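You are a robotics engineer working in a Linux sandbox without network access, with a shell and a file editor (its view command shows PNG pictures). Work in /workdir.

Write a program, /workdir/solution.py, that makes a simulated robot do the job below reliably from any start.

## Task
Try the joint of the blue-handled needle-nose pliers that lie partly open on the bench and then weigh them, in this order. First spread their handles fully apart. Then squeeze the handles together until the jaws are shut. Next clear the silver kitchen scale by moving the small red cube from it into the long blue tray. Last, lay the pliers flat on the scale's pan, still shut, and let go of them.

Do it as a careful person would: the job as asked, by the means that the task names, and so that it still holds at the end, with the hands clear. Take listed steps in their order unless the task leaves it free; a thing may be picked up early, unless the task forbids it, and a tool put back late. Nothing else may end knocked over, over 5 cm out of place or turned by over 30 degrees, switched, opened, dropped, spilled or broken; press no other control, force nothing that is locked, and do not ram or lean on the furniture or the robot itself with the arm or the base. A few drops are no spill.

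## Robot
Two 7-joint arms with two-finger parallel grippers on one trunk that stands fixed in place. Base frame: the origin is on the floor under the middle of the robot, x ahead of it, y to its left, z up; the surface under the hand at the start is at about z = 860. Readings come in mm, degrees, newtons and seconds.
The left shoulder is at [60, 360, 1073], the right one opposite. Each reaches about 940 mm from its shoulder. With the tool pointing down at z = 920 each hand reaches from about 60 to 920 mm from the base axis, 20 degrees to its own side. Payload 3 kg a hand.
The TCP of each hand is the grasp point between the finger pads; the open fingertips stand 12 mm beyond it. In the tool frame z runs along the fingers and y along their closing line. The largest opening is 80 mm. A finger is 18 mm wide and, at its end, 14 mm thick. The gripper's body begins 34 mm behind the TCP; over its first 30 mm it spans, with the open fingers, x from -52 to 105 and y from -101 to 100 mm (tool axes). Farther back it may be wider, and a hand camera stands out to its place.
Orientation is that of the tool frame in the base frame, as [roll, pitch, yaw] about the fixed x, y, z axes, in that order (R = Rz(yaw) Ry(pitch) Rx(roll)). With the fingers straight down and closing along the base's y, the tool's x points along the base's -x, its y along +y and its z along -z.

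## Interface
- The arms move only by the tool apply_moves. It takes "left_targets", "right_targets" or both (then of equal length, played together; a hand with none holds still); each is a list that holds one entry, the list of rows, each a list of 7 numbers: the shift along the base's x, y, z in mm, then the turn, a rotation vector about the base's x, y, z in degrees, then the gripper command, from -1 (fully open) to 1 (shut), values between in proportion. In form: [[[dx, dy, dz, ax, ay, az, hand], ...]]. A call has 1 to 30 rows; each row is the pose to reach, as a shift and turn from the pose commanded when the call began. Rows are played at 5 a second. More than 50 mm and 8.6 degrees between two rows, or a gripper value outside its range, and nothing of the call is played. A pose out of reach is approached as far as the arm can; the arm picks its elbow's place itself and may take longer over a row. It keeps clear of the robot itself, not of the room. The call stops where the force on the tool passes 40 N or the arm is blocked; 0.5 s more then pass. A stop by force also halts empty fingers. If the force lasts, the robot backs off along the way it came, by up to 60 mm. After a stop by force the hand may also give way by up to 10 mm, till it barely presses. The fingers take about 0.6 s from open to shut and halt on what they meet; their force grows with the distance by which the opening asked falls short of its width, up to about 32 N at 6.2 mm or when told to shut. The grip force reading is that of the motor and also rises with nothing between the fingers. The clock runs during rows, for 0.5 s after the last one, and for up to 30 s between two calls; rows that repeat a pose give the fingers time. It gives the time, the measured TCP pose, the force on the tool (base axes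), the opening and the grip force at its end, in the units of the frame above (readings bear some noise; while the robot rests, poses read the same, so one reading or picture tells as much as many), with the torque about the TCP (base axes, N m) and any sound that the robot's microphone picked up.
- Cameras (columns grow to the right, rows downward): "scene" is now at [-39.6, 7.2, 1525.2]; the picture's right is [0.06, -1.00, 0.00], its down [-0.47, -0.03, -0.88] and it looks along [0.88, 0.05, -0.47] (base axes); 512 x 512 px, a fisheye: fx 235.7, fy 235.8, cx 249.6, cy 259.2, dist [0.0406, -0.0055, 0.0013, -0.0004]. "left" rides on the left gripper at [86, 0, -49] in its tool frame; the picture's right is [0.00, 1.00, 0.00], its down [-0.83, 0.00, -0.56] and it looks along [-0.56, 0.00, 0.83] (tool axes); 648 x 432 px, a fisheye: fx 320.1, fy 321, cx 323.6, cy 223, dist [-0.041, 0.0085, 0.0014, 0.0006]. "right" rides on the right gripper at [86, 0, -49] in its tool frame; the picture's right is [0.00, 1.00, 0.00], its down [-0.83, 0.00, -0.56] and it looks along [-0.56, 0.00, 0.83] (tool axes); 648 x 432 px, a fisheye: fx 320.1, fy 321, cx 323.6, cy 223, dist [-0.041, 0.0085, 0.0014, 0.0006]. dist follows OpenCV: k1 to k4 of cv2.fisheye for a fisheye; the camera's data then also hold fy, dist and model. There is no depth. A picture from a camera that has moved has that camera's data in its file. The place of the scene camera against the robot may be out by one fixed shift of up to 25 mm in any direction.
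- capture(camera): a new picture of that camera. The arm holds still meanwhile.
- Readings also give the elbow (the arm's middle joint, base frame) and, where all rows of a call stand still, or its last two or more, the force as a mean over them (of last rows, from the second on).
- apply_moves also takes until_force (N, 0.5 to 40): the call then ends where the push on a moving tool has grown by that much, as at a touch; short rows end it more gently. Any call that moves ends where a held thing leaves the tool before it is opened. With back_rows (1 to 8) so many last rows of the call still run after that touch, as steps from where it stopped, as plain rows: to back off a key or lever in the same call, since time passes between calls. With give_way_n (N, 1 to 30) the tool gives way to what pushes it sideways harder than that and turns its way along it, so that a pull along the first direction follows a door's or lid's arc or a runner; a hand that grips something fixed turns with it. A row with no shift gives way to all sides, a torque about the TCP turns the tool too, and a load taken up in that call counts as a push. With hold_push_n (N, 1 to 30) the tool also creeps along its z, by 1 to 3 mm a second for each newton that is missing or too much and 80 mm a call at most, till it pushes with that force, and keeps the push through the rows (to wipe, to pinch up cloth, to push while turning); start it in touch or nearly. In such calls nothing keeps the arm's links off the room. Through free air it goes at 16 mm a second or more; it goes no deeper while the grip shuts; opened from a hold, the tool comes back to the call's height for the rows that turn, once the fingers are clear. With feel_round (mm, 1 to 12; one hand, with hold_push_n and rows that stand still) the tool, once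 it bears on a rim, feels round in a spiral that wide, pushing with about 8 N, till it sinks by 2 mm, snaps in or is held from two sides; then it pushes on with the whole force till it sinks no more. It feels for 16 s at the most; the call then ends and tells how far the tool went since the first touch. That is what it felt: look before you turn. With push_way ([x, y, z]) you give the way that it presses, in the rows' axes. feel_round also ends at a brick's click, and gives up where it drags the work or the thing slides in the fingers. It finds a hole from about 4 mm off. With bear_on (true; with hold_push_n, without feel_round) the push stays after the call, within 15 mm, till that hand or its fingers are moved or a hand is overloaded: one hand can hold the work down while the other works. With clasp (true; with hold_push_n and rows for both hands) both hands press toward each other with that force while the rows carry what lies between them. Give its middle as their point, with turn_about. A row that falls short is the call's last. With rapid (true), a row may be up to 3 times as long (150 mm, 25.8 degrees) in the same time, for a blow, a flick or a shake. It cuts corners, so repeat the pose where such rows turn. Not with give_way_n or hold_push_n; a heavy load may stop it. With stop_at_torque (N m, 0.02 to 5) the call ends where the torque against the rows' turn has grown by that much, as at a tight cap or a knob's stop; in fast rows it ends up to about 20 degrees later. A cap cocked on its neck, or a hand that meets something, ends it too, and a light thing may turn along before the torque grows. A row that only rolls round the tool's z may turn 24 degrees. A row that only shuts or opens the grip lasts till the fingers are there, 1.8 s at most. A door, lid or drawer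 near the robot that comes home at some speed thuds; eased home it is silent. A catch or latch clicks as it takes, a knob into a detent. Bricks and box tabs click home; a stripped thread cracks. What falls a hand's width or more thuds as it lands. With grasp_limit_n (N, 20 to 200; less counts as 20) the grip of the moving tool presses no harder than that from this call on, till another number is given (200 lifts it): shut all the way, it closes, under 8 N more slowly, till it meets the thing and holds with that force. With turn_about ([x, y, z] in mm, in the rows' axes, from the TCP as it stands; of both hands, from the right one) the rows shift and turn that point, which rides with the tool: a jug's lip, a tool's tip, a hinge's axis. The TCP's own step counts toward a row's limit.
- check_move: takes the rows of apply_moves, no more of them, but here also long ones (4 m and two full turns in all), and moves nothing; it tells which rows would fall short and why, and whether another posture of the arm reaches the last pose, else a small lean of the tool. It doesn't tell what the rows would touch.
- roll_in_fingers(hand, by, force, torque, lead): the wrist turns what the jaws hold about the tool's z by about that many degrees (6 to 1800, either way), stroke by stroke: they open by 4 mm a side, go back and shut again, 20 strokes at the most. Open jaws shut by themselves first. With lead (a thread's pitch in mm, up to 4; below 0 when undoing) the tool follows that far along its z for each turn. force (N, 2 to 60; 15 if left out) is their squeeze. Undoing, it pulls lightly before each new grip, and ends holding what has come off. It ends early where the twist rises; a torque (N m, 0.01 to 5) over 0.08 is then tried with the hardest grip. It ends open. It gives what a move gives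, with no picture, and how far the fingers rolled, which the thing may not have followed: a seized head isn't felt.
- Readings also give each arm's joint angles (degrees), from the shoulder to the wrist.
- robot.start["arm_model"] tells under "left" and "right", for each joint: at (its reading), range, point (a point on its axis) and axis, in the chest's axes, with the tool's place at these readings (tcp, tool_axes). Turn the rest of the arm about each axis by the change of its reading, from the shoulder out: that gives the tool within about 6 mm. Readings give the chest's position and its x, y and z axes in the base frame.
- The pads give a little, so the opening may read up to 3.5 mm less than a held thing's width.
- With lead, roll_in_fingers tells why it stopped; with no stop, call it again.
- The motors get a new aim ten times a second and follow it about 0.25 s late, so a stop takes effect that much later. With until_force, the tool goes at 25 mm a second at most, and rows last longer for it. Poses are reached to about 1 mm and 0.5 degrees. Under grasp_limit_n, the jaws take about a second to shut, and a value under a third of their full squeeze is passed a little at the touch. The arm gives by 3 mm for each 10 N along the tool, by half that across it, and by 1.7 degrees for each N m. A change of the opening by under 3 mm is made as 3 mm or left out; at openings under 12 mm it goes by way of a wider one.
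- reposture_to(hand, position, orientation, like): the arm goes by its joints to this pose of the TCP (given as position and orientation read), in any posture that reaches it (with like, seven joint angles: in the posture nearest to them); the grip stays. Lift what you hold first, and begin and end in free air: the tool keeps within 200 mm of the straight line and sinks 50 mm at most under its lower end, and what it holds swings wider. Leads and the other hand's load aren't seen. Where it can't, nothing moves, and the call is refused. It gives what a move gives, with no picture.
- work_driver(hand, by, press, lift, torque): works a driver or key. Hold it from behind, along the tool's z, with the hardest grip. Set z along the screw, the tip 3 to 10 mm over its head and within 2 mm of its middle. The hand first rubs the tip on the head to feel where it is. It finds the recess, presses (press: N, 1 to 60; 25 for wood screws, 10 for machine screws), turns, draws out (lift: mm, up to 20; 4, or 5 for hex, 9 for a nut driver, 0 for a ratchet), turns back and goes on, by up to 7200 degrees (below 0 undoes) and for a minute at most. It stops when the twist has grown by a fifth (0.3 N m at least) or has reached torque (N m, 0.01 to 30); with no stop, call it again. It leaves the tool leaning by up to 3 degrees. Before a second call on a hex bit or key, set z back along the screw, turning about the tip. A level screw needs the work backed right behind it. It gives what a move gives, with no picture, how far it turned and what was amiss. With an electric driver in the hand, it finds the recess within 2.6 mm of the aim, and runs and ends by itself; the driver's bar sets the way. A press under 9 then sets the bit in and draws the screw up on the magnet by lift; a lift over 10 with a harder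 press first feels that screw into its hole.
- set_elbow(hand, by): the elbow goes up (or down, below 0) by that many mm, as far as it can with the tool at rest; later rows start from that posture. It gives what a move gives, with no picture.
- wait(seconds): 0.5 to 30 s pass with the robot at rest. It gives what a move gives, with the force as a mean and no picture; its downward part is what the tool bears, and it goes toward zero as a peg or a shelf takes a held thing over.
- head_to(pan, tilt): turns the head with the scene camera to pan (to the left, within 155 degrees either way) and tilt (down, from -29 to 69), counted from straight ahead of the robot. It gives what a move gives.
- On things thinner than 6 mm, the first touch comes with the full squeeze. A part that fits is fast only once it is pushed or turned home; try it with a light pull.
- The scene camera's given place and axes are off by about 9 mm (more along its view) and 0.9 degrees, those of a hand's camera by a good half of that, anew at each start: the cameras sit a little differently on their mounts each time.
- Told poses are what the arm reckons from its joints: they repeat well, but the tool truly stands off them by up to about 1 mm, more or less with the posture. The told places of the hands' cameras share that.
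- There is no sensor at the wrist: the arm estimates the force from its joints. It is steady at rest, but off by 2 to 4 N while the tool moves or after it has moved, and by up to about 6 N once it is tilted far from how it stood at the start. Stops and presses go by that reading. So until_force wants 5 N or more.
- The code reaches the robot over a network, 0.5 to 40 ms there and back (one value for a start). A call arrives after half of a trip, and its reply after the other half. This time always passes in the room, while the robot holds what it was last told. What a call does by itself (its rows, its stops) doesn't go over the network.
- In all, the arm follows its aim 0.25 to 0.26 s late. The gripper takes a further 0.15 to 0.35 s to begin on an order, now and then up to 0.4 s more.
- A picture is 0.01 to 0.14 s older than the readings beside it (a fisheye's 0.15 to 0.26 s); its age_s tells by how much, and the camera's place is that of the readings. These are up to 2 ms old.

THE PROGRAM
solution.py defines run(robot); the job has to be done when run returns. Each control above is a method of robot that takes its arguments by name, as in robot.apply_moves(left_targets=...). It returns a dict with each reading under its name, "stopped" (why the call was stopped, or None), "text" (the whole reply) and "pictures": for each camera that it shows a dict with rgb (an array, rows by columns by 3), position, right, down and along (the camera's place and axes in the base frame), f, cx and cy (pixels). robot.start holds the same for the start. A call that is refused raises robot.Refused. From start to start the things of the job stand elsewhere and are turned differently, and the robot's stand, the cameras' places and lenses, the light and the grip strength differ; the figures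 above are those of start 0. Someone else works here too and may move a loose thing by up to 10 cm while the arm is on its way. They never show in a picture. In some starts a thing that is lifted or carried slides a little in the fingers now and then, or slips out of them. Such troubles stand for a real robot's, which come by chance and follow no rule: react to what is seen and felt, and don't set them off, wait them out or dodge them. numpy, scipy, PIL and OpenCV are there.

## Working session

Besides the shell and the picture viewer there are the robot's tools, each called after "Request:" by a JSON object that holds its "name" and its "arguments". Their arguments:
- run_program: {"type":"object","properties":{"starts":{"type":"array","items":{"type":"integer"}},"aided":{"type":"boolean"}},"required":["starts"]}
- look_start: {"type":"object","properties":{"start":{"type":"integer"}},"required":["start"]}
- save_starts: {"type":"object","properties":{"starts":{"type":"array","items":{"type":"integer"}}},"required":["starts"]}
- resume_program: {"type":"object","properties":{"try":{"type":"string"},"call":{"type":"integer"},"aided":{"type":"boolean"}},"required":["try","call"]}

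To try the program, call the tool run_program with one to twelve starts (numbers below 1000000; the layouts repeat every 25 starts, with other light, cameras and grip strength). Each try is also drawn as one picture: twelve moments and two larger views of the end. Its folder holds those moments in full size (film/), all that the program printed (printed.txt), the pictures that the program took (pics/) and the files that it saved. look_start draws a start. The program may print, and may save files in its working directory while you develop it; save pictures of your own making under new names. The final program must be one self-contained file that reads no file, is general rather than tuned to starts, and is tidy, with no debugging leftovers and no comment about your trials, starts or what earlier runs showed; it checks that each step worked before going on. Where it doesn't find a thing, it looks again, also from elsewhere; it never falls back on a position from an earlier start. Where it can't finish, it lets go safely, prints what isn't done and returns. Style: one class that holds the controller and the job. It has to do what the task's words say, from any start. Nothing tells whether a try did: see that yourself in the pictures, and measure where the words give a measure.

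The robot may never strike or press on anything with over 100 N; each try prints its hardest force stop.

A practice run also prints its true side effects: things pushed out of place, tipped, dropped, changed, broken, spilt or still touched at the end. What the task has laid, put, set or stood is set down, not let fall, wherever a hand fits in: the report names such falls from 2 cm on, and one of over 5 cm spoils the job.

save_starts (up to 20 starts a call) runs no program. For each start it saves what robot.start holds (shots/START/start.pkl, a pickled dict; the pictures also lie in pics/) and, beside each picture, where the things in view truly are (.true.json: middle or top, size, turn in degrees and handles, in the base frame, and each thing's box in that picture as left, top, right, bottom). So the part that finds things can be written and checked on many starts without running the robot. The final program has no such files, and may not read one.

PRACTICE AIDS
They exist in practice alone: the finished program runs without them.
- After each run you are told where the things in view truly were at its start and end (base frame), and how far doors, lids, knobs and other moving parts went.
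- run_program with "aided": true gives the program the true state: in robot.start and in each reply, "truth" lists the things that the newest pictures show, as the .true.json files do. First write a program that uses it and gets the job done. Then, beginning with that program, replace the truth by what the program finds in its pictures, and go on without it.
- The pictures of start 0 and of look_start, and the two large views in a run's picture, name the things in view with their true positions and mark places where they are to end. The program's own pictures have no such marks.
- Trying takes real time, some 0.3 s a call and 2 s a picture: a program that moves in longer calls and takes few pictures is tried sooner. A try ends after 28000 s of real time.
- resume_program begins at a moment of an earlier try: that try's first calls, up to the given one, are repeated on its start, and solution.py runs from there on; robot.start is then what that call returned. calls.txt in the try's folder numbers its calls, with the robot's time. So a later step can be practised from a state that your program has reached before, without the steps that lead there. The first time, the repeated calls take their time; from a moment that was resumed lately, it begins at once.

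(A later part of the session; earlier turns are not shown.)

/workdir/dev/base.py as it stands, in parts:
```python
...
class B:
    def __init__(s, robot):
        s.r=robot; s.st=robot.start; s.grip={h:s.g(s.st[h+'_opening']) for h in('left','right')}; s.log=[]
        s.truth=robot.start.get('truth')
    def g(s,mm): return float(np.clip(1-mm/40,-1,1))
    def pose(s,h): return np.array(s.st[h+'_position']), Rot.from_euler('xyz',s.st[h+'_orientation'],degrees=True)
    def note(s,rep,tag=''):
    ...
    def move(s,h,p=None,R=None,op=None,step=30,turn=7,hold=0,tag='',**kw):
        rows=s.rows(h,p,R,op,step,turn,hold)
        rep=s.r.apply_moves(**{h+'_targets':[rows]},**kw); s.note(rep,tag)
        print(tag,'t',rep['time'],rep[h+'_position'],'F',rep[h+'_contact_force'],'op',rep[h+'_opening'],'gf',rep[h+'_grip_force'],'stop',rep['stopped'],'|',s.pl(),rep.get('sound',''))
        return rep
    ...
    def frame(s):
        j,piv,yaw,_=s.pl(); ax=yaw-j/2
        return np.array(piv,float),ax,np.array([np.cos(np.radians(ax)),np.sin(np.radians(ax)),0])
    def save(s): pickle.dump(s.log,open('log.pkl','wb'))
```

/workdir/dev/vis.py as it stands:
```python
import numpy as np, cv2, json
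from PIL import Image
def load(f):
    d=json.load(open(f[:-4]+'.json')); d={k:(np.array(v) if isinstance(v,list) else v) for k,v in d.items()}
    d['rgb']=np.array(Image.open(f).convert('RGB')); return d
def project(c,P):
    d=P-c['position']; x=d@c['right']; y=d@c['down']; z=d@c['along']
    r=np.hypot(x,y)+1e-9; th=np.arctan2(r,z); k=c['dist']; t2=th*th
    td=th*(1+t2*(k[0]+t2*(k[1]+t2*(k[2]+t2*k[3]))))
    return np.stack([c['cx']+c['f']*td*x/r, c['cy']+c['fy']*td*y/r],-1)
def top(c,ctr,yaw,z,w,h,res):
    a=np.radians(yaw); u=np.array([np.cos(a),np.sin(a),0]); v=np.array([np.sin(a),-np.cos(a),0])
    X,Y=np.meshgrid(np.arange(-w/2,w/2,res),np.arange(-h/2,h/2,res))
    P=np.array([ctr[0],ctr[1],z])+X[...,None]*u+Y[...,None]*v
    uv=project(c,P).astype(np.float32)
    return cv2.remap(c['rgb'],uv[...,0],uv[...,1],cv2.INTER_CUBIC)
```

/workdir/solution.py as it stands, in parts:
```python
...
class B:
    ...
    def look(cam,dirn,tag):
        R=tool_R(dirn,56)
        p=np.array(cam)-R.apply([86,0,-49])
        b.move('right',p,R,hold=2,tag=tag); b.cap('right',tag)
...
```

Request:
{"name": "run_program", "arguments": {"starts": [0], "aided": true}}

```text
start 0: the program ran to its end; ended at 12 s after 8 calls; force stops 0; side effects: none; picture: runs/004_start0/film.png
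truly, at the start (base frame, mm): pliers handle middle [715.0, 46.0, 865.0], turned to 11.6 degrees (shut 0.0, open 30.0); test cube middle [712.0, 270.0, 893.0], turned 34.0 degrees; parts tray top [720.0, -115.0, 863.0], turned 180.0 degrees; needle-nose pliers middle [736.0, 21.0, 865.0], turned -152.0 degrees; kitchen scale pan top [700.0, 212.0, 878.0], turned 180.0 degrees; kitchen scale tare button middle [645.0, 316.0, 879.0], slid to -0.0 (shut 0.0, open 2.0); kitchen scale middle [700.0, 230.0, 869.0], turned 180.0 degrees; parts tray middle [720.0, -115.0, 872.0], turned 180.0 degrees; failed print middle [830.0, -281.0, 871.0], turned 180.0 degrees; dryer dial middle [891.0, -200.0, 887.0], turned to -50.0 degrees (shut -50.0, open 50.0); hex driver middle [829.0, 430.0, 866.0], turned 180.0 degrees; fresh desiccant sachet middle [830.0, -390.0, 868.0]; failed print middle [850.0, 0.0, 871.0], turned 180.0 degrees; dryer start button middle [919.0, -370.0, 912.0], slid to -0.0 (shut 0.0, open 3.0); exhaust switch middle [637.0, -629.0, 1174.0], turned to -12.0 degrees (shut -12.0, open 12.0)
truly, at the end (base frame, mm): pliers handle middle [715.0, 46.0, 865.0], turned to 11.6 degrees (shut 0.0, open 30.0); test cube middle [712.0, 270.0, 893.0], turned 34.0 degrees; parts tray top [720.0, -115.0, 863.0], turned 180.0 degrees; needle-nose pliers middle [736.0, 21.0, 865.0], turned -152.0 degrees; kitchen scale pan top [700.0, 212.0, 878.0], turned 180.0 degrees; kitchen scale middle [700.0, 230.0, 869.0], turned 180.0 degrees; kitchen scale tare button middle [645.0, 316.0, 879.0], slid to -0.0 (shut 0.0, open 2.0); parts tray middle [720.0, -115.0, 872.0], turned 180.0 degrees; failed print middle [850.0, 0.0, 871.0], turned 180.0 degrees
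truly, parts that move: pliers handle turns from 0 (shut) to 30 (open) degrees: 11.6 at the start, 11.6 to 11.6 on the way, 11.6 at the end; kitchen scale tare button slides from 0 (shut) to 2 (open) mm: -0 at the start, -0 to -0 on the way, -0 at the end; dryer dial turns from -50 (shut) to 50 (open) degrees: -50 at the start, -50 to -50 on the way, -50 at the end; dryer start button slides from 0 (shut) to 3 (open) mm: -0 at the start, -0 to -0 on the way, -0 at the end; exhaust switch turns from -12 (shut) to 12 (open) degrees: -12 at the start, -12 to -12 on the way, -12 at the end
L t 2.4 [600.0, 79.7, 1149.9] F [2.4, -0.4, -1.4] op 79.9 gf 0.0 stop None | (11.6, [760.0, 46.0, 865.0], -152.0, 0) 
pre t 4.9 [559.7, -259.3, 1199.9] F [0.2, -0.2, -1.3] op 79.9 gf 0.1 stop None | (11.6, [760.0, 46.0, 865.0], -152.0, 0) 
side t 7.2 [560.6, -82.0, 1228.3] F [0.4, -0.4, 0.0] op 79.9 gf 0.0 stop None | (11.6, [760.0, 46.0, 865.0], -152.0, 0) 
   cap side joint 11.6 pivot [760.0, 46.0, 865.0] yaw -152.0
L t 10.8 [600.0, 80.1, 1150.0] F [1.0, 0.6, 0.9] op 79.9 gf 0.0 stop None | (11.6, [760.0, 46.0, 865.0], -152.0, 0) 
   cap front joint 11.6 pivot [760.0, 46.0, 865.0] yaw -152.0
L t 12.3 [599.7, 80.1, 1150.1] F [1.3, 1.0, 0.2] op 0.0 gf 25.6 stop None | (11.6, [760.0, 46.0, 865.0], -152.0, 0) 
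   cap front joint 11.6 pivot [760.0, 46.0, 865.0] yaw -152.0
```

```bash
cd /workdir; python3 - <<'E'
import sys,glob; sys.path.insert(0,'dev')
from vis import *
fs=sorted(glob.glob('runs/004_start0/pics/*right.png'))[1:]
def side(c,y0,res=0.33):
    X,Z=np.meshgrid(np.arange(-150,150,res),np.arange(170,-30,-res))
    P=np.stack([600+X,np.full_like(X,y0),1150+Z],-1)
    uv=project(c,P).astype(np.float32)
    im=cv2.remap(c['rgb'],uv[...,0],uv[...,1],cv2.INTER_CUBIC)
    im=(255*(im/255.)**0.6).astype(np.uint8)
    for x in range(-150,150,25): cv2.line(im,(int((x+150)/res),0),(int((x+150)/res),im.shape[0]),(255,255,0) if x==0 else (0,160,0),1)
    for z in [-12,0,34,50,75,100]: cv2.line(im,(0,int((170-z)/res)),(im.shape[1],int((170-z)/res)),(0,160,0),1)
    return im
Image.fromarray(np.hstack([side(load(fs[0]),80),side(load(fs[1]),80)])).save('/tmp/a.png')
E
```

```text
(no output)
```

View /tmp/a.png

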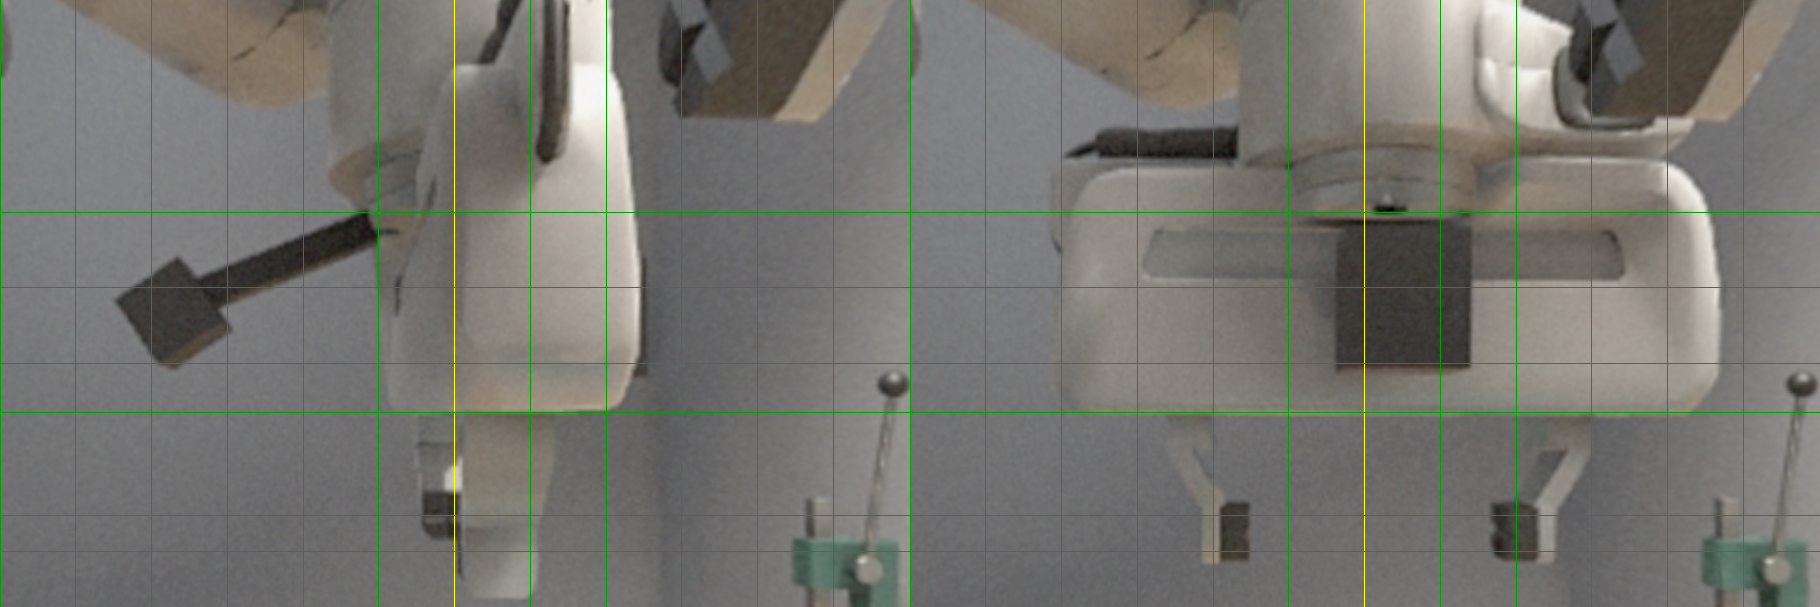

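```bash
cd /workdir; cat > dev/colors.py <<'E'
import sys,glob,json; sys.path.insert(0,'dev')
from vis import *
out=[]
for s in range(20):
    c=load(f'shots/{s}/pics/000_left.png'); r=load(f'shots/{s}/pics/000_right.png')
    row=[]
    for v in (c,r):
        im=cv2.GaussianBlur(v['rgb'].astype(np.float32),(0,0),0.8)+6
        a=np.log(im[...,0]/im[...,1]); b=np.log(im[...,2]/im[...,1])
        wood=(a>0.03)&(b<-0.1)&(im[...,1]>60)
        a0,b0=np.median(a[wood]),np.median(b[wood])
        row.append((round(float(a0),2),round(float(b0),2),int(np.median(im[...,1][wood]))))
        ok=im.max(-1)>30
        out.append(np.stack([(a-a0)[ok],(b-b0)[ok]],1))
    print(s,row)
def plot(P):
    H,_,_=np.histogram2d(P[:,1],P[:,0],bins=300,range=[[-1,2],[-1.5,1.5]])
    im=cv2.applyColorMap((np.log1p(H)/np.log1p(H.max())*255).astype(np.uint8),cv2.COLORMAP_JET)[...,::-1]
    im=cv2.resize(im,(750,750),interpolation=cv2.INTER_NEAREST).copy()
    for k in range(7): cv2.line(im,(k*125,0),(k*125,750),(255,255,255),1); cv2.line(im,(0,k*125),(750,k*125),(255,255,255),1); cv2.putText(im,str(-1.5+k*.5),(k*125+2,12),0,.4,(255,255,255)); cv2.putText(im,str(-1+k*.5),(2,k*125+25),0,.4,(255,255,255))
    return im
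o2=[]
for f in sorted(glob.glob('runs/00[23]_start0/pics/*left.png')):
    v=load(f); im=cv2.GaussianBlur(v['rgb'].astype(np.float32),(0,0),0.8)+6
    a=np.log(im[...,0]/im[...,1]); b=np.log(im[...,2]/im[...,1]); wood=(a>0.03)&(b<-0.1)&(im[...,1]>60); ok=im.max(-1)>20
    o2.append(np.stack([(a-np.median(a[wood]))[ok],(b-np.median(b[wood]))[ok]],1))
Image.fromarray(np.hstack([plot(np.vstack(out)),plot(np.vstack(o2))])).save('/tmp/a.png')
E
python3 dev/colors.py
```

```text
0 [(0.21, -0.35, 152), (0.21, -0.38, 130)]
1 [(0.14, -0.22, 106), (0.16, -0.26, 109)]
2 [(0.18, -0.32, 121), (0.24, -0.31, 111)]
3 [(0.25, -0.37, 152), (0.22, -0.35, 136)]
4 [(0.2, -0.31, 123), (0.19, -0.31, 122)]
5 [(0.2, -0.3, 165), (0.24, -0.33, 144)]
6 [(0.2, -0.33, 117), (0.2, -0.32, 128)]
7 [(0.12, -0.26, 152), (0.13, -0.28, 149)]
8 [(0.17, -0.28, 144), (0.2, -0.3, 128)]
9 [(0.12, -0.28, 119), (0.25, -0.35, 124)]
10 [(0.15, -0.26, 122), (0.2, -0.3, 110)]
11 [(0.18, -0.32, 120), (0.19, -0.33, 107)]
12 [(0.19, -0.29, 165), (0.17, -0.3, 140)]
13 [(0.22, -0.39, 129), (0.25, -0.39, 121)]
14 [(0.23, -0.4, 136), (0.2, -0.38, 122)]
15 [(0.2, -0.34, 121), (0.17, -0.32, 107)]
16 [(0.24, -0.37, 140), (0.23, -0.36, 150)]
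17 [(0.15, -0.3, 141), (0.16, -0.32, 140)]
18 [(0.2, -0.34, 117), (0.2, -0.34, 126)]
19 [(0.17, -0.27, 115), (0.21, -0.27, 119)]
```

View /tmp/a.png

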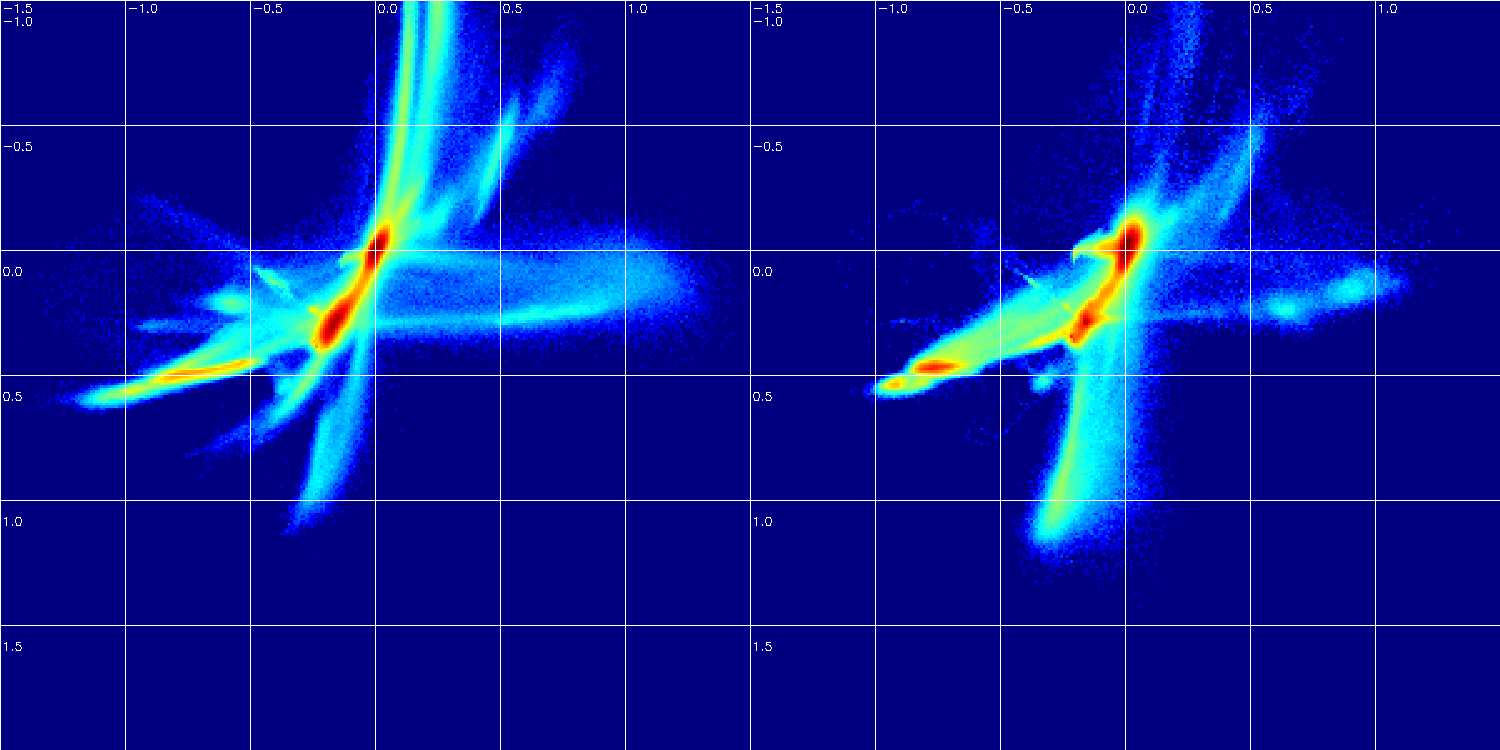

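```bash
cd /workdir; cat > dev/shape.py <<'E'
import sys,glob,json,pickle; sys.path.insert(0,'dev')
from vis import *
from scipy.optimize import least_squares
from scipy.interpolate import CubicSpline
from scipy.spatial.transform import Rotation as Rot
def chroma(rgb):
    im=cv2.GaussianBlur(rgb.astype(np.float32),(0,0),0.8)+6
    a=np.log(im[...,0]/im[...,1]); b=np.log(im[...,2]/im[...,1]); wood=(a>0.03)&(b<-0.1)&(im[...,1]>60)
    return a-np.median(a[wood]),b-np.median(b[wood])
def rays(c,uv):
    K=np.array([[c['f'],0,c['cx']],[0,c['fy'],c['cy']],[0,0,1]])
    n=cv2.fisheye.undistortPoints(uv.reshape(-1,1,2).astype(float),K,c['dist']).reshape(-1,2)
    d=np.c_[n,np.ones(len(n))]; return d/np.linalg.norm(d,axis=1,keepdims=True)
data=[]
for f,piv,yaw,j,ep in [('002_start0/pics/003',(760,46),-152,11.6,0),('002_start0/pics/005',(760,46),-152,11.6,0),('002_start0/pics/010',(760,46),-152,11.6,0),('002_start0/pics/013',(760,46),-152,11.6,0),
   ('003_start0/pics/027',(756,44),-143,30,1),('003_start0/pics/053',(760,46),-157,0,2)]:
    c=load(f'runs/{f}_left.png'); a,b=chroma(c['rgb'])
    m=((b+0.6*a>0.28)&(b>0.3)).astype(np.uint8)
    m=cv2.morphologyEx(m,cv2.MORPH_CLOSE,np.ones((3,3),np.uint8))
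    cs,_=cv2.findContours(m,cv2.RETR_EXTERNAL,cv2.CHAIN_APPROX_NONE)
    uv=np.vstack([k[:,0] for k in cs if cv2.contourArea(k)>300])
    A=np.array([c['right'],c['down'],c['along']])
    d=rays(c,uv); w=d@A; P=c['position']+w*((865-c['position'][2])/w[:,2])[:,None]
    k=np.linalg.norm(P[:,:2]-piv,axis=1)<130
    data.append((c,A,d[k],uv[k],j,ep)); print(k.sum())
S=np.array([16,30,50,75,105.])
def curve(x,s0,s1):
    s=np.linspace(s0,s1,80); return s,CubicSpline(S,x)(s)
def model(x,px,py,ax,j):
    s,t=curve(x[:5],x[5],x[6]); out=[]
    for sg in(1,-1):
        an=np.radians(ax+sg*j/2); out.append(np.c_[px+s*np.cos(an)-sg*t*np.sin(an),py+s*np.sin(an)+sg*t*np.cos(an),np.full(len(s),865.)])
    return np.vstack(out)
def res(x):
    r=[]
    for c,A,d,uv,j,ep in data:
        P=model(x,*x[14+3*ep:17+3*ep],j)-(c['position']+x[8:11]@A)
        w=Rot.from_rotvec(np.radians(x[11:14])).apply(d)@A
        dist=np.sqrt(np.maximum((P**2).sum(1)[None]-(w@P.T)**2,0)).min(1)
        r.append(dist-x[7])
    return np.concatenate(r+[x[8:11]/5,x[11:14]/0.5,(x[14:]-[760,46,-157.8,756,44,-158,760,46,-157])*4])
x0=np.r_[5,12,19,22,21,17,104,5,0,0,0,0,0,0,760,46,-157.8,756,44,-158,760,46,-157]
o=least_squares(res,x0,loss='soft_l1',f_scale=0.5); np.set_printoptions(precision=2,suppress=True); print(o.x, np.median(abs(o.fun)))
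s,t=curve(o.x[:5],o.x[5],o.x[6]); pf=np.polyfit(s,t,3); print(repr(pf.tolist()),abs(np.polyval(pf,s)-t).max()); print([(k,round(float(np.polyval(pf,k)),1)) for k in range(15,110,10)])
ims=[];i=0
for c,A,d,uv,j,ep in data:
    im=(255*(c['rgb']/255.)**.6).astype(np.uint8); r=o.fun[i:i+len(uv)]; i+=len(uv); print(np.mean(r),np.std(r))
    for (u,v),e in zip(uv,r): im[v,u]=(0,255,0) if abs(e)<.7 else (255,0,0) if e>0 else (255,255,0)
    ims.append(im)
Image.fromarray(np.vstack([np.hstack(ims[:3]),np.hstack(ims[3:])])).save('/tmp/a.png')
E
python3 dev/shape.py
```

```text
438
630
720
959
968
701
[   3.07   11.89   18.99   22.54   21.09   17.64  106.05    5.19   -0.7
    3.99   -1.77   -0.04   -0.39    1.53  761.55   46.01 -158.76  758.09
   44.24 -158.9   759.63   45.84 -158.21] 0.28804641481250215
[2.3795480492798275e-05, -0.008766585060139406, 0.9514876040788638, -9.562881762491386] 0.30993512411010027
[(15, 2.8), (25, 9.1), (35, 14.0), (45, 17.7), (55, 20.2), (65, 21.8), (75, 22.5), (85, 22.6), (95, 22.1), (105, 21.2)]
-0.3516284548979135 0.4132298088439043
0.5968732222210171 0.37632855579238184
-0.02036089153708639 0.4127909414480211
0.1393860901362549 0.2843508453452868
-0.07393293562146606 0.4124157709083499
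-0.3849860664720667 0.31185752127639355
```

View /tmp/a.png

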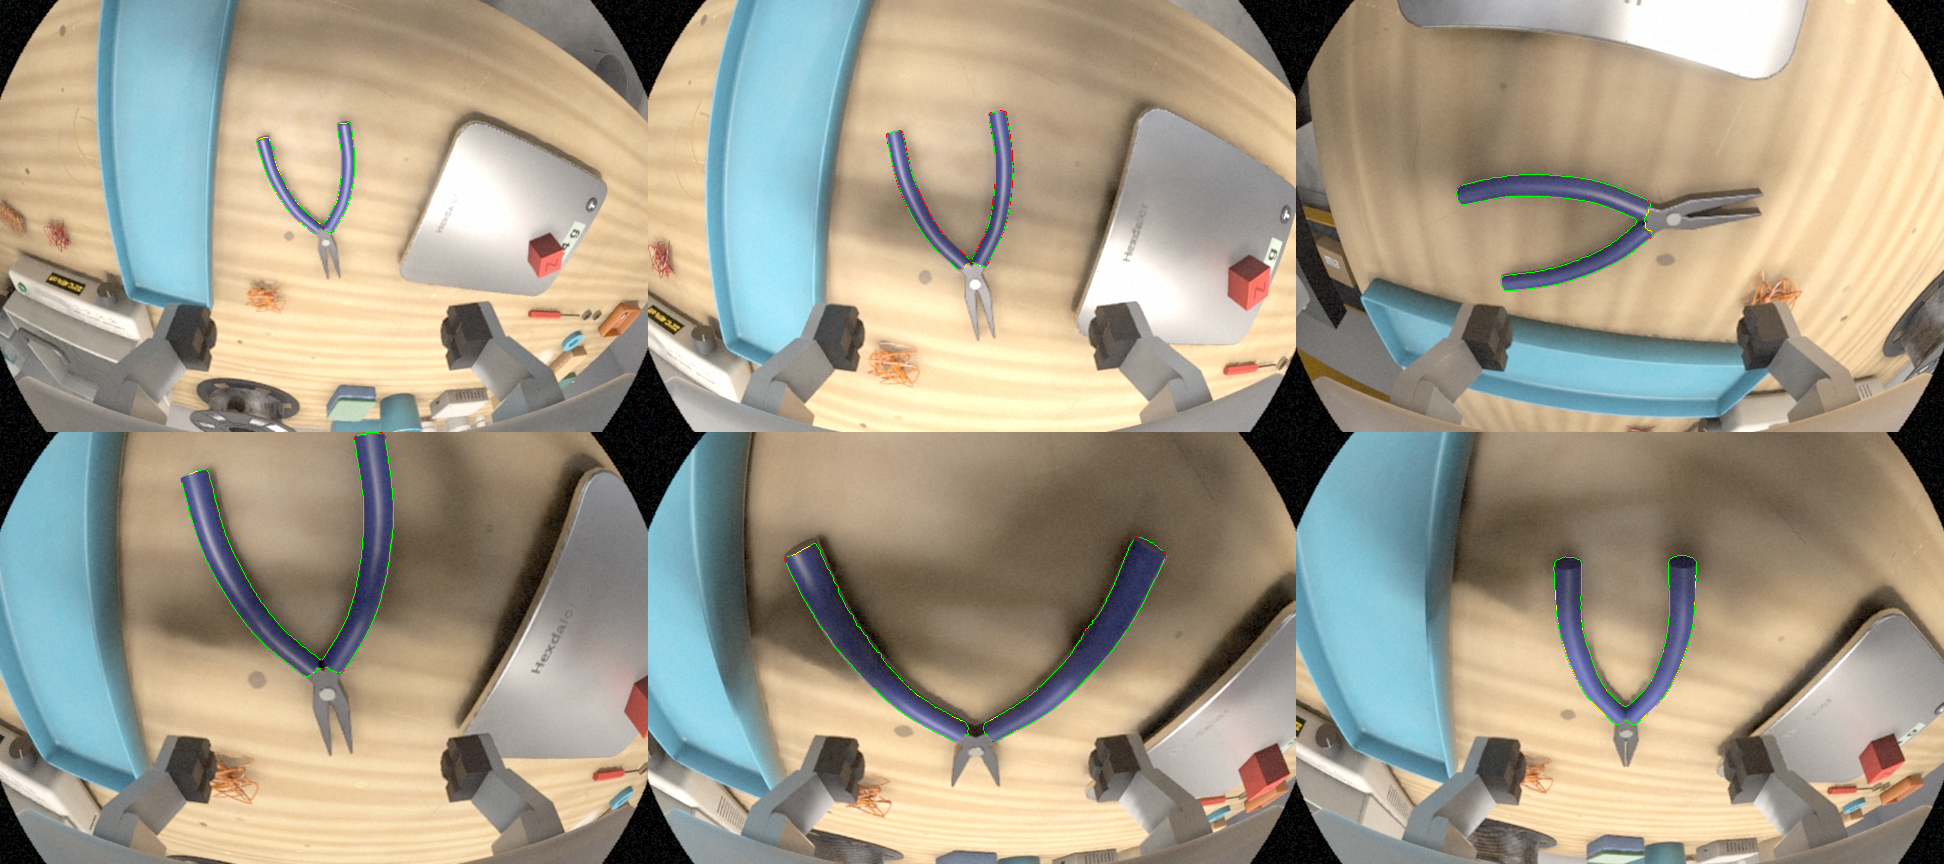

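```bash
cd /workdir; python3 - <<'E'
import pickle,sys
sys.path.insert(0,'dev')
from vis import *
for t,r in pickle.load(open('runs/003_start0/log.pkl','rb')):
    if r['stopped']: print(t,r['stopped'], [k for k in r if k not in ('text',)][-8:])
for s in range(0,20,2):
    o=[]
    for h in('left','right'):
        c=load(f'shots/{s}/pics/000_{h}.png'); g=cv2.GaussianBlur(c['rgb'].max(-1),(0,0),2)
        v,u=np.nonzero(g>25); r=np.hypot((u-c['cx'])/c['f'],(v-c['cy'])/c['fy'])
        o.append((c['f'],c['cx'],c['cy'],round(np.percentile(r,99.9),3),round(np.percentile(np.hypot(u-324,v-216),99.9)),c['dist'][0]))
    print(s,[[float(x) for x in k] for k in o])
ims=[]
fs=[f'shots/{s}/pics/000_left.png' for s in (1,3,4,7,9,12)]+[f'runs/002_start0/pics/{n}_left.png' for n in('003','005','013')]
for f in fs:
    c=load(f); im=cv2.GaussianBlur(c['rgb'].astype(np.float32),(0,0),0.8)+6
    a=np.log(im[...,0]/im[...,1]); b=np.log(im[...,2]/im[...,1]); wood=(a>0.03)&(b<-0.1)&(im[...,1]>60)
    a-=np.median(a[wood]); b-=np.median(b[wood])
    o=np.zeros_like(c['rgb'])
    o[(abs(a)<.25)&(b<.12)&(b>-.25)]=(120,90,40)
    o[(b>.14)&(a>-.35)&(a<.1)&(b+.6*a<.28)&(im[...,1]>35)]=(220,220,220)
    o[(b+.6*a>.28)&(b>.3)&(a<.15)]=(0,0,255)
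    o[(a<-.42)&(b>.2)&(b+.6*a<.2)]=(0,220,220)
    o[(a>.35)&(b>-.2)]=(255,0,0)
    ims.append(o)
Image.fromarray(np.vstack([np.hstack(ims[i:i+3]) for i in(0,3,6)])).resize((1458,972)).save('/tmp/a.png')
E
```

```text
touch stopped in row 8 (left hand): the force on the tool changed by as much as was asked; the commanded pose now lies on the row's line, as far along as the tool got ['right_elbow', "left joints allow a turn about the tool's z of", 'chest position', 'chest axes', 'head pan, tilt', 'stopped in row 8 (left hand)', 'truth', 'pictures']
0 [[320.1, 323.6, 223.0, 1.083, 350.0, -0.041], [320.1, 323.6, 223.0, 1.082, 350.0, -0.041]]
2 [[320.1, 323.6, 223.0, 1.082, 349.0, -0.041], [320.1, 323.6, 223.0, 1.083, 350.0, -0.041]]
4 [[320.1, 323.6, 223.0, 1.08, 349.0, -0.041], [320.1, 323.6, 223.0, 1.082, 350.0, -0.041]]
6 [[320.1, 323.6, 223.0, 1.082, 349.0, -0.041], [320.1, 323.6, 223.0, 1.082, 349.0, -0.041]]
8 [[320.1, 323.6, 223.0, 1.081, 349.0, -0.041], [320.1, 323.6, 223.0, 1.083, 350.0, -0.041]]
10 [[320.1, 323.6, 223.0, 1.082, 349.0, -0.041], [320.1, 323.6, 223.0, 1.082, 350.0, -0.041]]
12 [[320.1, 323.6, 223.0, 1.083, 349.0, -0.041], [320.1, 323.6, 223.0, 1.082, 350.0, -0.041]]
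14 [[320.1, 323.6, 223.0, 1.082, 349.0, -0.041], [320.1, 323.6, 223.0, 1.083, 350.0, -0.041]]
16 [[320.1, 323.6, 223.0, 1.082, 349.0, -0.041], [320.1, 323.6, 223.0, 1.085, 350.0, -0.041]]
18 [[320.1, 323.6, 223.0, 1.08, 349.0, -0.041], [320.1, 323.6, 223.0, 1.082, 350.0, -0.041]]
```

View /tmp/a.png

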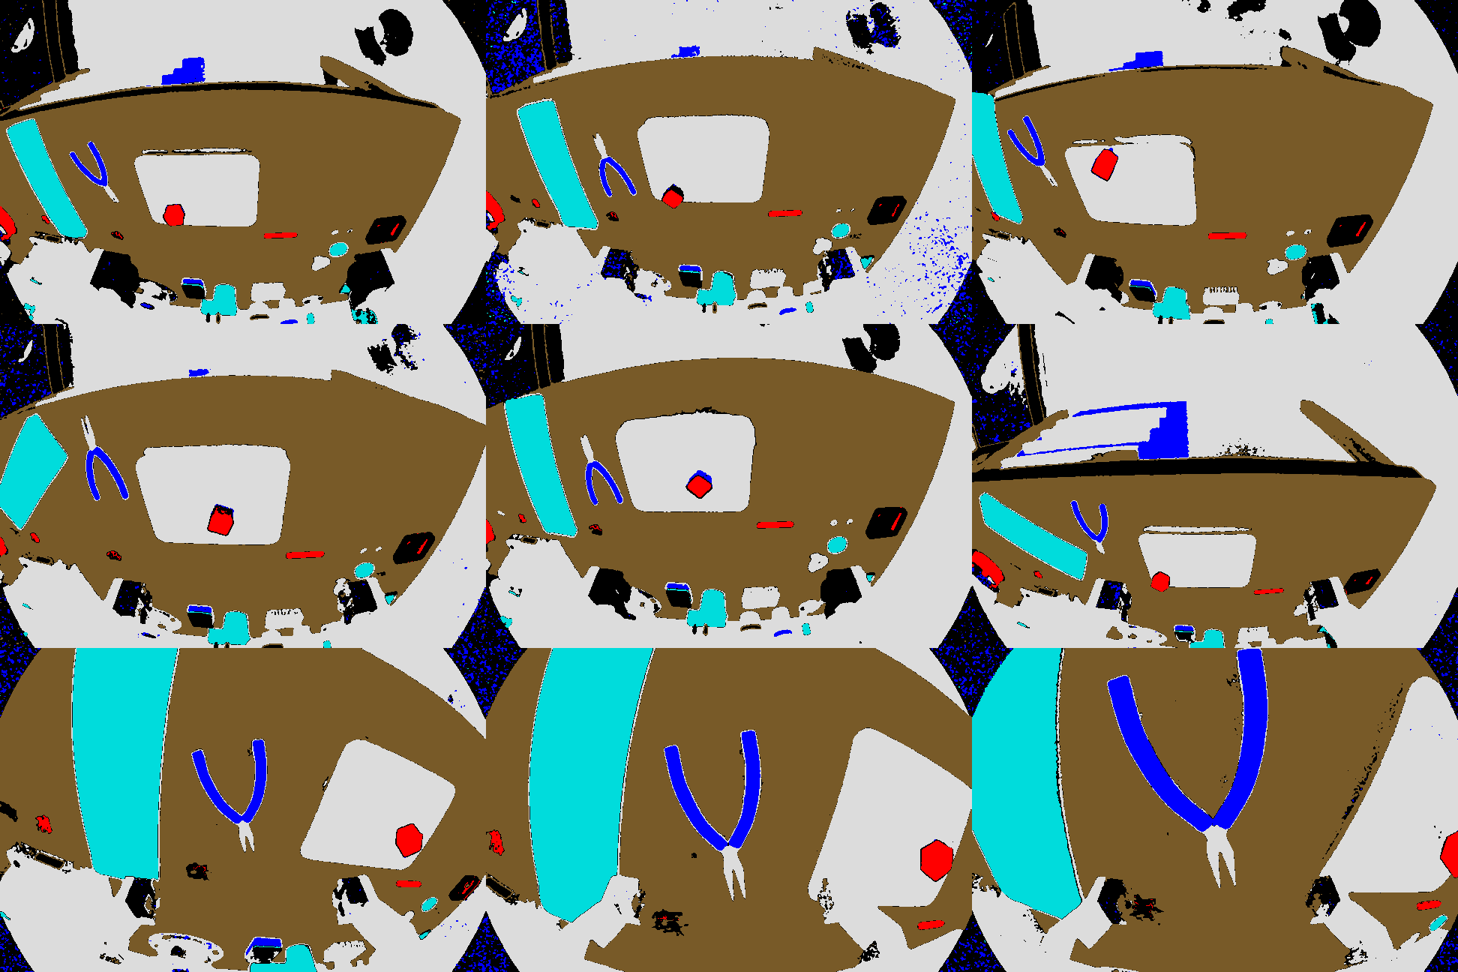

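```bash
cd /workdir; python3 - <<'E'
import pickle,sys
sys.path.insert(0,'dev')
from vis import *
ims=[]
for s in (1,3,4,7,9,12,10,13,15,17):
    c=load(f'shots/{s}/pics/000_left.png')
    t=[t for t in json.load(open(f'shots/{s}/pics/000_left.true.json'))['things'] if t['name']=='kitchen scale'][0]
    im=top(c,t['centre'],90,878,290,260,0.8); ims.append(im)
Image.fromarray(np.vstack([np.hstack(ims[i:i+5]) for i in(0,5)])).save('/tmp/a.png')
E
```

```text
(no output)
```

View /tmp/a.png

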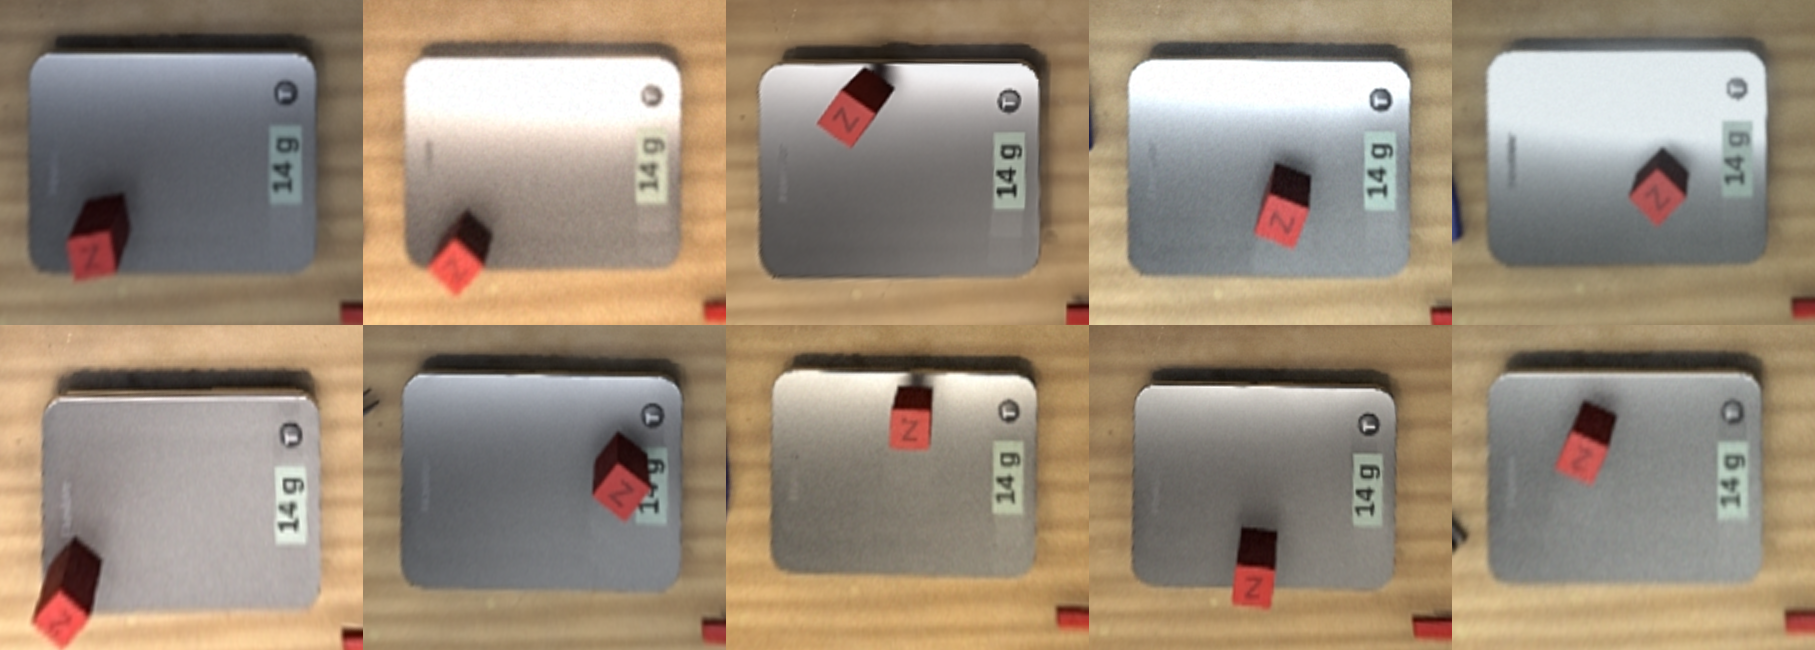

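```bash
cd /workdir; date; cat > main.py <<'E'
"""Try the joint of the needle-nose pliers, clear the kitchen scale and weigh the pliers.

Lengths are in mm and angles in degrees, in the base frame.

A hand pose is [x, y, z, yaw, tilt, roll]. With tilt and roll zero the fingers point down and
the hand camera looks toward yaw; tilt leans the fingers that way, about their closing line.

A thing's pose is [x, y, z, yaw], z being the level that it rests on. The pliers' x and y are
those of the rivet, their yaw points along the handles, and a fifth entry is the joint's angle.
"""
from itertools import product
from types import SimpleNamespace

import cv2
import numpy as np
from scipy.optimize import least_squares
from scipy.spatial.transform import Rotation

# The bench and the things on it
BENCH = 860.0
SIZE = {"scale": (220.0, 170.0, 18.0), "tray": (340.0, 110.0, 25.0), "cube": (30.0, 30.0, 30.0)}
KINDS = ("scale", "tray", "pliers", "cube")
TRAY_WALL, TRAY_FLOOR = 5.0, 3.0
PAN_OFFSET, DISPLAY_OFFSET = -18.0, 82.0        # from the scale's middle, along its length
WOOD_CHROMA = (0.20, -0.33)                     # log(red / green), log(blue / green)

# The pliers; a station is a distance from the rivet along their middle line
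HANDLE_STATIONS = np.linspace(16.5, 105.0, 60)
HANDLE_BOW = np.polyval([2.380e-5, -8.767e-3, 0.9515, -9.563], HANDLE_STATIONS + 1.0)
HANDLE_RADIUS = 5.2
JAW_LENGTH = 47.0
FULLY_OPEN = 30.0
JOINT_TOLERANCE = 2.5
SPREAD_STATION, HOLD_STATION, VIEW_STATION, MIDDLE_STATION = 87.0, 68.0, 55.0, 37.0

# The robot
SIDE = {"left": 1.0, "right": -1.0}
SHOULDER = {hand: np.array([60.0, 360.0 * side, 1073.0]) for hand, side in SIDE.items()}
ARM_LENGTH, WRIST_BACK, WRIST_ASIDE = 705.0, 207.0, 88.0
WRIST_MIDDLE, WRIST_RANGE = -45.0, 140.0        # the last joint, counted from the arm's direction
POINTING_DOWN = np.diag([-1.0, 1.0, -1.0])
CAMERA_PLACE, CAMERA_AXIS = np.array([86.0, 0.0, -49.0]), np.array([-0.56, 0.0, 0.83])
LENS_ANGLE = 62.0
MAX_OPENING, FINGER_WIDTH, FINGER_THICKNESS, FINGERTIP = 80.0, 18.0, 14.0, 12.0

# The way of working
ATTEMPTS = 6
TIP_GAP, CUBE_TIP_GAP = 2.0, 7.0                # fingertips over the level that a thing rests on
APPROACH, VIEW_HEIGHT = 60.0, 100.0
LEAST_ROOM, GOOD_ROOM = 4.0, 16.0
FREE_PACE, CARRY_PACE, TOUCH_PACE = (35.0, 7.0), (12.0, 3.5), (4.0, 2.0)    # mm, degrees a row
LOOKOUTS = ((640, 0, 1200, 0), (700, 160, 1180, -25), (640, -120, 1150, -35),
            (540, 60, 1250, 0), (640, 300, 1150, 10), (680, 40, 1080, -90))
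MAP_CELL = 3.5
MAP = np.stack(np.meshgrid(np.arange(400.0, 1100.0, MAP_CELL),
                           np.arange(-700.0, 700.0, MAP_CELL), indexing="ij"), -1)


def wrap(angle):
    return (angle + 180.0) % 360.0 - 180.0


def turned(points, yaw):
    """Points of the plane, turned about the origin."""
    cos, sin = np.cos(np.radians(yaw)), np.sin(np.radians(yaw))
    return np.asarray(points, float) @ np.array([[cos, sin], [-sin, cos]])


def placed(points, pose):
    """Points of a thing's own plane in the base frame."""
    return pose[:2] + turned(points, pose[3])


def at_height(points, z):
    return np.concatenate([points, np.full(points.shape[:-1] + (1,), float(z))], -1)


def raised(pose, by):
    return pose + np.array([0.0, 0.0, by, 0.0, 0.0, 0.0])


def lattice(*axes):
    return np.array(list(product(*axes)), float)


def rotation(pose):
    lean = Rotation.from_euler("xyz", [pose[5], -pose[4], pose[3]], degrees=True)
    return lean.as_matrix() @ POINTING_DOWN


def handle_line(joint, side=1.0):
    """The middle line of one handle in the pliers' own plane."""
    return turned(np.column_stack([HANDLE_STATIONS, side * HANDLE_BOW]), side * joint / 2)


def handle_span(joint, station):
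    """Inner and outer width of the handles, as fingers at that station meet them."""
    line = handle_line(joint)
    edges = station + np.array([-0.5, 0.5]) * FINGER_WIDTH
    middle = np.interp(edges, *line.T)
    slope = np.interp(edges, line[:, 0], np.gradient(line[:, 1], line[:, 0]))
    half = HANDLE_RADIUS * np.hypot(1.0, slope)
    return 2 * np.min(middle - half), 2 * np.max(middle + half)


def coloured_part(kind, pose):
    """Points that cover the part of a thing by whose colour it is found."""
    if kind == "pliers":
        return placed(np.vstack([handle_line(pose[4], 1.0), handle_line(pose[4], -1.0)]), pose)
    return placed(lattice(*(np.arange(3.0 - side / 2, side / 2 - 2.0, 6.0)
                            for side in SIZE[kind][:2])), pose)


def coloured_height(kind):
    return HANDLE_RADIUS if kind == "pliers" else SIZE[kind][2]


def footprint(kind, pose):
    """Points that cover the ground that a thing takes up."""
    if kind != "pliers":
        return coloured_part(kind, pose)
    jaws = lattice(np.linspace(-JAW_LENGTH, 10.0, 6), (-7.0, 7.0))
    handles = [handle_line(pose[4], side)[2::3] + [2.0, side * HANDLE_RADIUS] for side in (1, -1)]
    return placed(np.vstack([jaws] + handles), pose)


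def bounding_box(kind, pose):
    """A box is (pose of its middle, half its length and width, height of its top)."""
    if kind == "pliers":
        half = np.array([80.0, 28.0 + 0.85 * pose[4]])
        return np.r_[placed([32.0, 0.0], pose), pose[2:4]], half, pose[2] + 12.0
    return pose, np.array(SIZE[kind][:2]) / 2, pose[2] + SIZE[kind][2]


def plane_distance(points, box):
    """How far points lie beside a box, seen from above; negative within it."""
    pose, half, _ = box
    excess = np.abs(turned(points[..., :2] - pose[:2], -pose[3])) - half
    return np.linalg.norm(np.maximum(excess, 0.0), axis=-1) + np.minimum(excess.max(-1), 0.0)


def clearance(points, boxes):
    return min(np.hypot(np.maximum(plane_distance(points, box), 0.0),
                        np.maximum(points[:, 2] - box[2], 0.0)).min() for box in boxes)


def fingertip_points(opening):
    across = np.outer([1.0, -1.0], opening / 2 + np.array([0.0, 0.5, 1.0]) * FINGER_THICKNESS)
    return lattice((-FINGER_WIDTH / 2, 0.0, FINGER_WIDTH / 2), across.ravel(), (FINGERTIP,))


BODY_POINTS = np.vstack([lattice((-22.0, 0.0, 22.0), np.linspace(-102.0, 102.0, 15), (-34.0,)),
                         lattice((93.0,), (-22.0, 0.0, 22.0), (-47.0,)),
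                         lattice((74.0, 112.0), (-22.0, 0.0, 22.0), (-62.0,))])


def hand_points(pose, opening):
    """Points on the underside of the fingers, the hand's body and its camera."""
    backs = [(x, side * (opening / 2 + out), z)
             for x, side, (out, z) in product((-10.0, 10.0), (1, -1), ((15.0, -2.0), (21.0, -13.0)))]
    return pose[:3] + np.vstack([fingertip_points(opening), backs, BODY_POINTS]) @ rotation(pose).T


def finger_pose(point, level, yaw, tilt, roll, opening):
    """The hand pose with the pads over a point and the fingers' lowest corner at a level."""
    pose = np.array([0.0, 0.0, 0.0, yaw, tilt, roll])
    axes = rotation(pose)
    pose[:2] = point - 6.0 * axes[:2, 2]
    pose[2] = level - (fingertip_points(opening) @ axes[2]).min()
    return pose


def carried(hand_pose, thing, goal):
    """Where the hand that holds a thing is when the thing is at its goal."""
    turn = goal[3] - thing[3]
    return np.r_[goal[:2] + turned(hand_pose[:2] - thing[:2], turn),
                 hand_pose[2] + goal[2] - thing[2], hand_pose[3] + turn, hand_pose[4:]]


def bearing(hand, point):
    x, y = point[:2] - SHOULDER[hand][:2]
    return np.degrees(np.arctan2(y, x))


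def unwound(hand, pose):
    """The pose with its yaw counted within the turning range of the wrist."""
    middle = bearing(hand, pose) + SIDE[hand] * WRIST_MIDDLE
    return np.r_[pose[:3], middle + wrap(pose[3] - middle), pose[4:]]


def spare_reach(hand, pose):
    """How far the arm is from being stretched."""
    axis = rotation(pose)[:, 2]
    arm = pose[:3] - WRIST_BACK * axis - SHOULDER[hand]
    along = arm @ axis
    return ARM_LENGTH - np.hypot(along, np.linalg.norm(arm - along * axis) - WRIST_ASIDE)


def wrist_allows(hand, pose):
    return abs(wrap(pose[3] - bearing(hand, pose) - SIDE[hand] * WRIST_MIDDLE)) <= WRIST_RANGE


def within_reach(hand, pose):
    """The pose, drawn toward the shoulder as far as it is out of reach."""
    pose = np.array(pose, float)
    for _ in range(2):
        pose[:2] += turned([min(spare_reach(hand, pose), 0.0), 0.0], bearing(hand, pose))
    return pose


def leaning_out(hand, point, yaw, tilt):
    """The tilt with the sign that points the fingers away from the shoulder."""
    return tilt if abs(wrap(yaw - bearing(hand, point))) < 90.0 else -tilt


def lens_rays(picture):
    """Unit rays of all pixels in the camera's frame."""
    height, width = picture["rgb"].shape[:2]
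    pixels = np.stack(np.meshgrid(np.arange(width), np.arange(height)), -1).astype(float)
    matrix = np.array([[picture["f"], 0, picture["cx"]], [0, picture["fy"], picture["cy"]], [0, 0, 1]])
    flat = cv2.fisheye.undistortPoints(pixels.reshape(-1, 1, 2), matrix, np.asarray(picture["dist"], float))
    rays = at_height(flat.reshape(height, width, 2), 1.0)
    return rays / np.linalg.norm(rays, axis=-1, keepdims=True)


def lens_pixels(picture, points):
    """Pixels of points given in the camera's frame."""
    radius = np.hypot(points[..., 0], points[..., 1]) + 1e-9
    angle = np.arctan2(radius, points[..., 2])
    spread = angle * np.polyval([*picture["dist"][::-1], 1.0], angle ** 2) / radius
    return (picture["cx"] + picture["f"] * spread * points[..., 0],
            picture["cy"] + picture["fy"] * spread * points[..., 1])


def hidden_by_hand(tool_rays, opening):
    """Which rays from the hand camera may end on the fingers or the hand's body."""
    run = CAMERA_PLACE[0] / np.maximum(-tool_rays[..., 0], 1e-6)
    across, depth = np.abs(run * tool_rays[..., 1]), CAMERA_PLACE[2] + run * tool_rays[..., 2]
    outer = opening / 2 + 27.0 + np.clip(8.0 - depth, 0.0, 22.0)
    return (depth < -18.0) | ((depth < 27.0) & (across > 0.45 * opening - 7.0) & (across < outer))


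def colour_evidence(rgb, usable):
    """For each kind and pixel: 1 where it has that colour, -1 where not, 0 where it can't tell."""
    image = cv2.GaussianBlur(rgb.astype(np.float32), (0, 0), 0.8) + 1.0
    red, green, blue = np.moveaxis(image, -1, 0)
    wood = usable & (red > 1.03 * green) & (blue < 0.9 * green) & (green > 40) & (red < 250)
    daylight = 130.0
    if wood.sum() > 2000:
        red = red * np.exp(WOOD_CHROMA[0]) / np.median(red[wood] / green[wood])
        blue = blue * np.exp(WOOD_CHROMA[1]) / np.median(blue[wood] / green[wood])
        daylight = np.median(green[wood])
    warm, cool = np.log((red + 5) / (green + 5)), np.log((blue + 5) / (green + 5))
    colour = {"pliers": (cool + 0.6 * warm > 0.14) & (cool > 0.1) & (warm < 0.3),
              "cube": (warm > 0.55) & (cool > -0.5),
              "tray": (warm < -0.25) & (cool > -0.12) & (cool + 0.6 * warm < 0.0),
              "scale": (np.abs(warm) < 0.25) & (cool > -0.19) & (cool + 0.6 * warm <= 0.14),
              "wood": (np.abs(warm - 0.17) < 0.25) & (cool < -0.17) & (cool > -0.6)}
    brightness = np.max([red, green, blue], axis=0)
    on_top = cv2.dilate((colour["pliers"] | colour["cube"]).astype(np.uint8), np.ones((5, 5))) > 0
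    unclear = {"pliers": brightness < 12,
               "cube": (brightness < 0.25 * daylight) & ~colour["cube"],
               "tray": on_top & ~colour["tray"],
               "scale": on_top | (colour["scale"] & (green < 0.62 * daylight)),
               "wood": brightness < 12}
    return {kind: np.where(usable & ~unclear[kind], 2 * mask - 1, 0).astype(np.int8)
            for kind, mask in colour.items()}


def colour_edges(evidence):
    """Rows and columns of the outline of a colour, where both of its sides are seen."""
    mask = (evidence > 0).astype(np.uint8)
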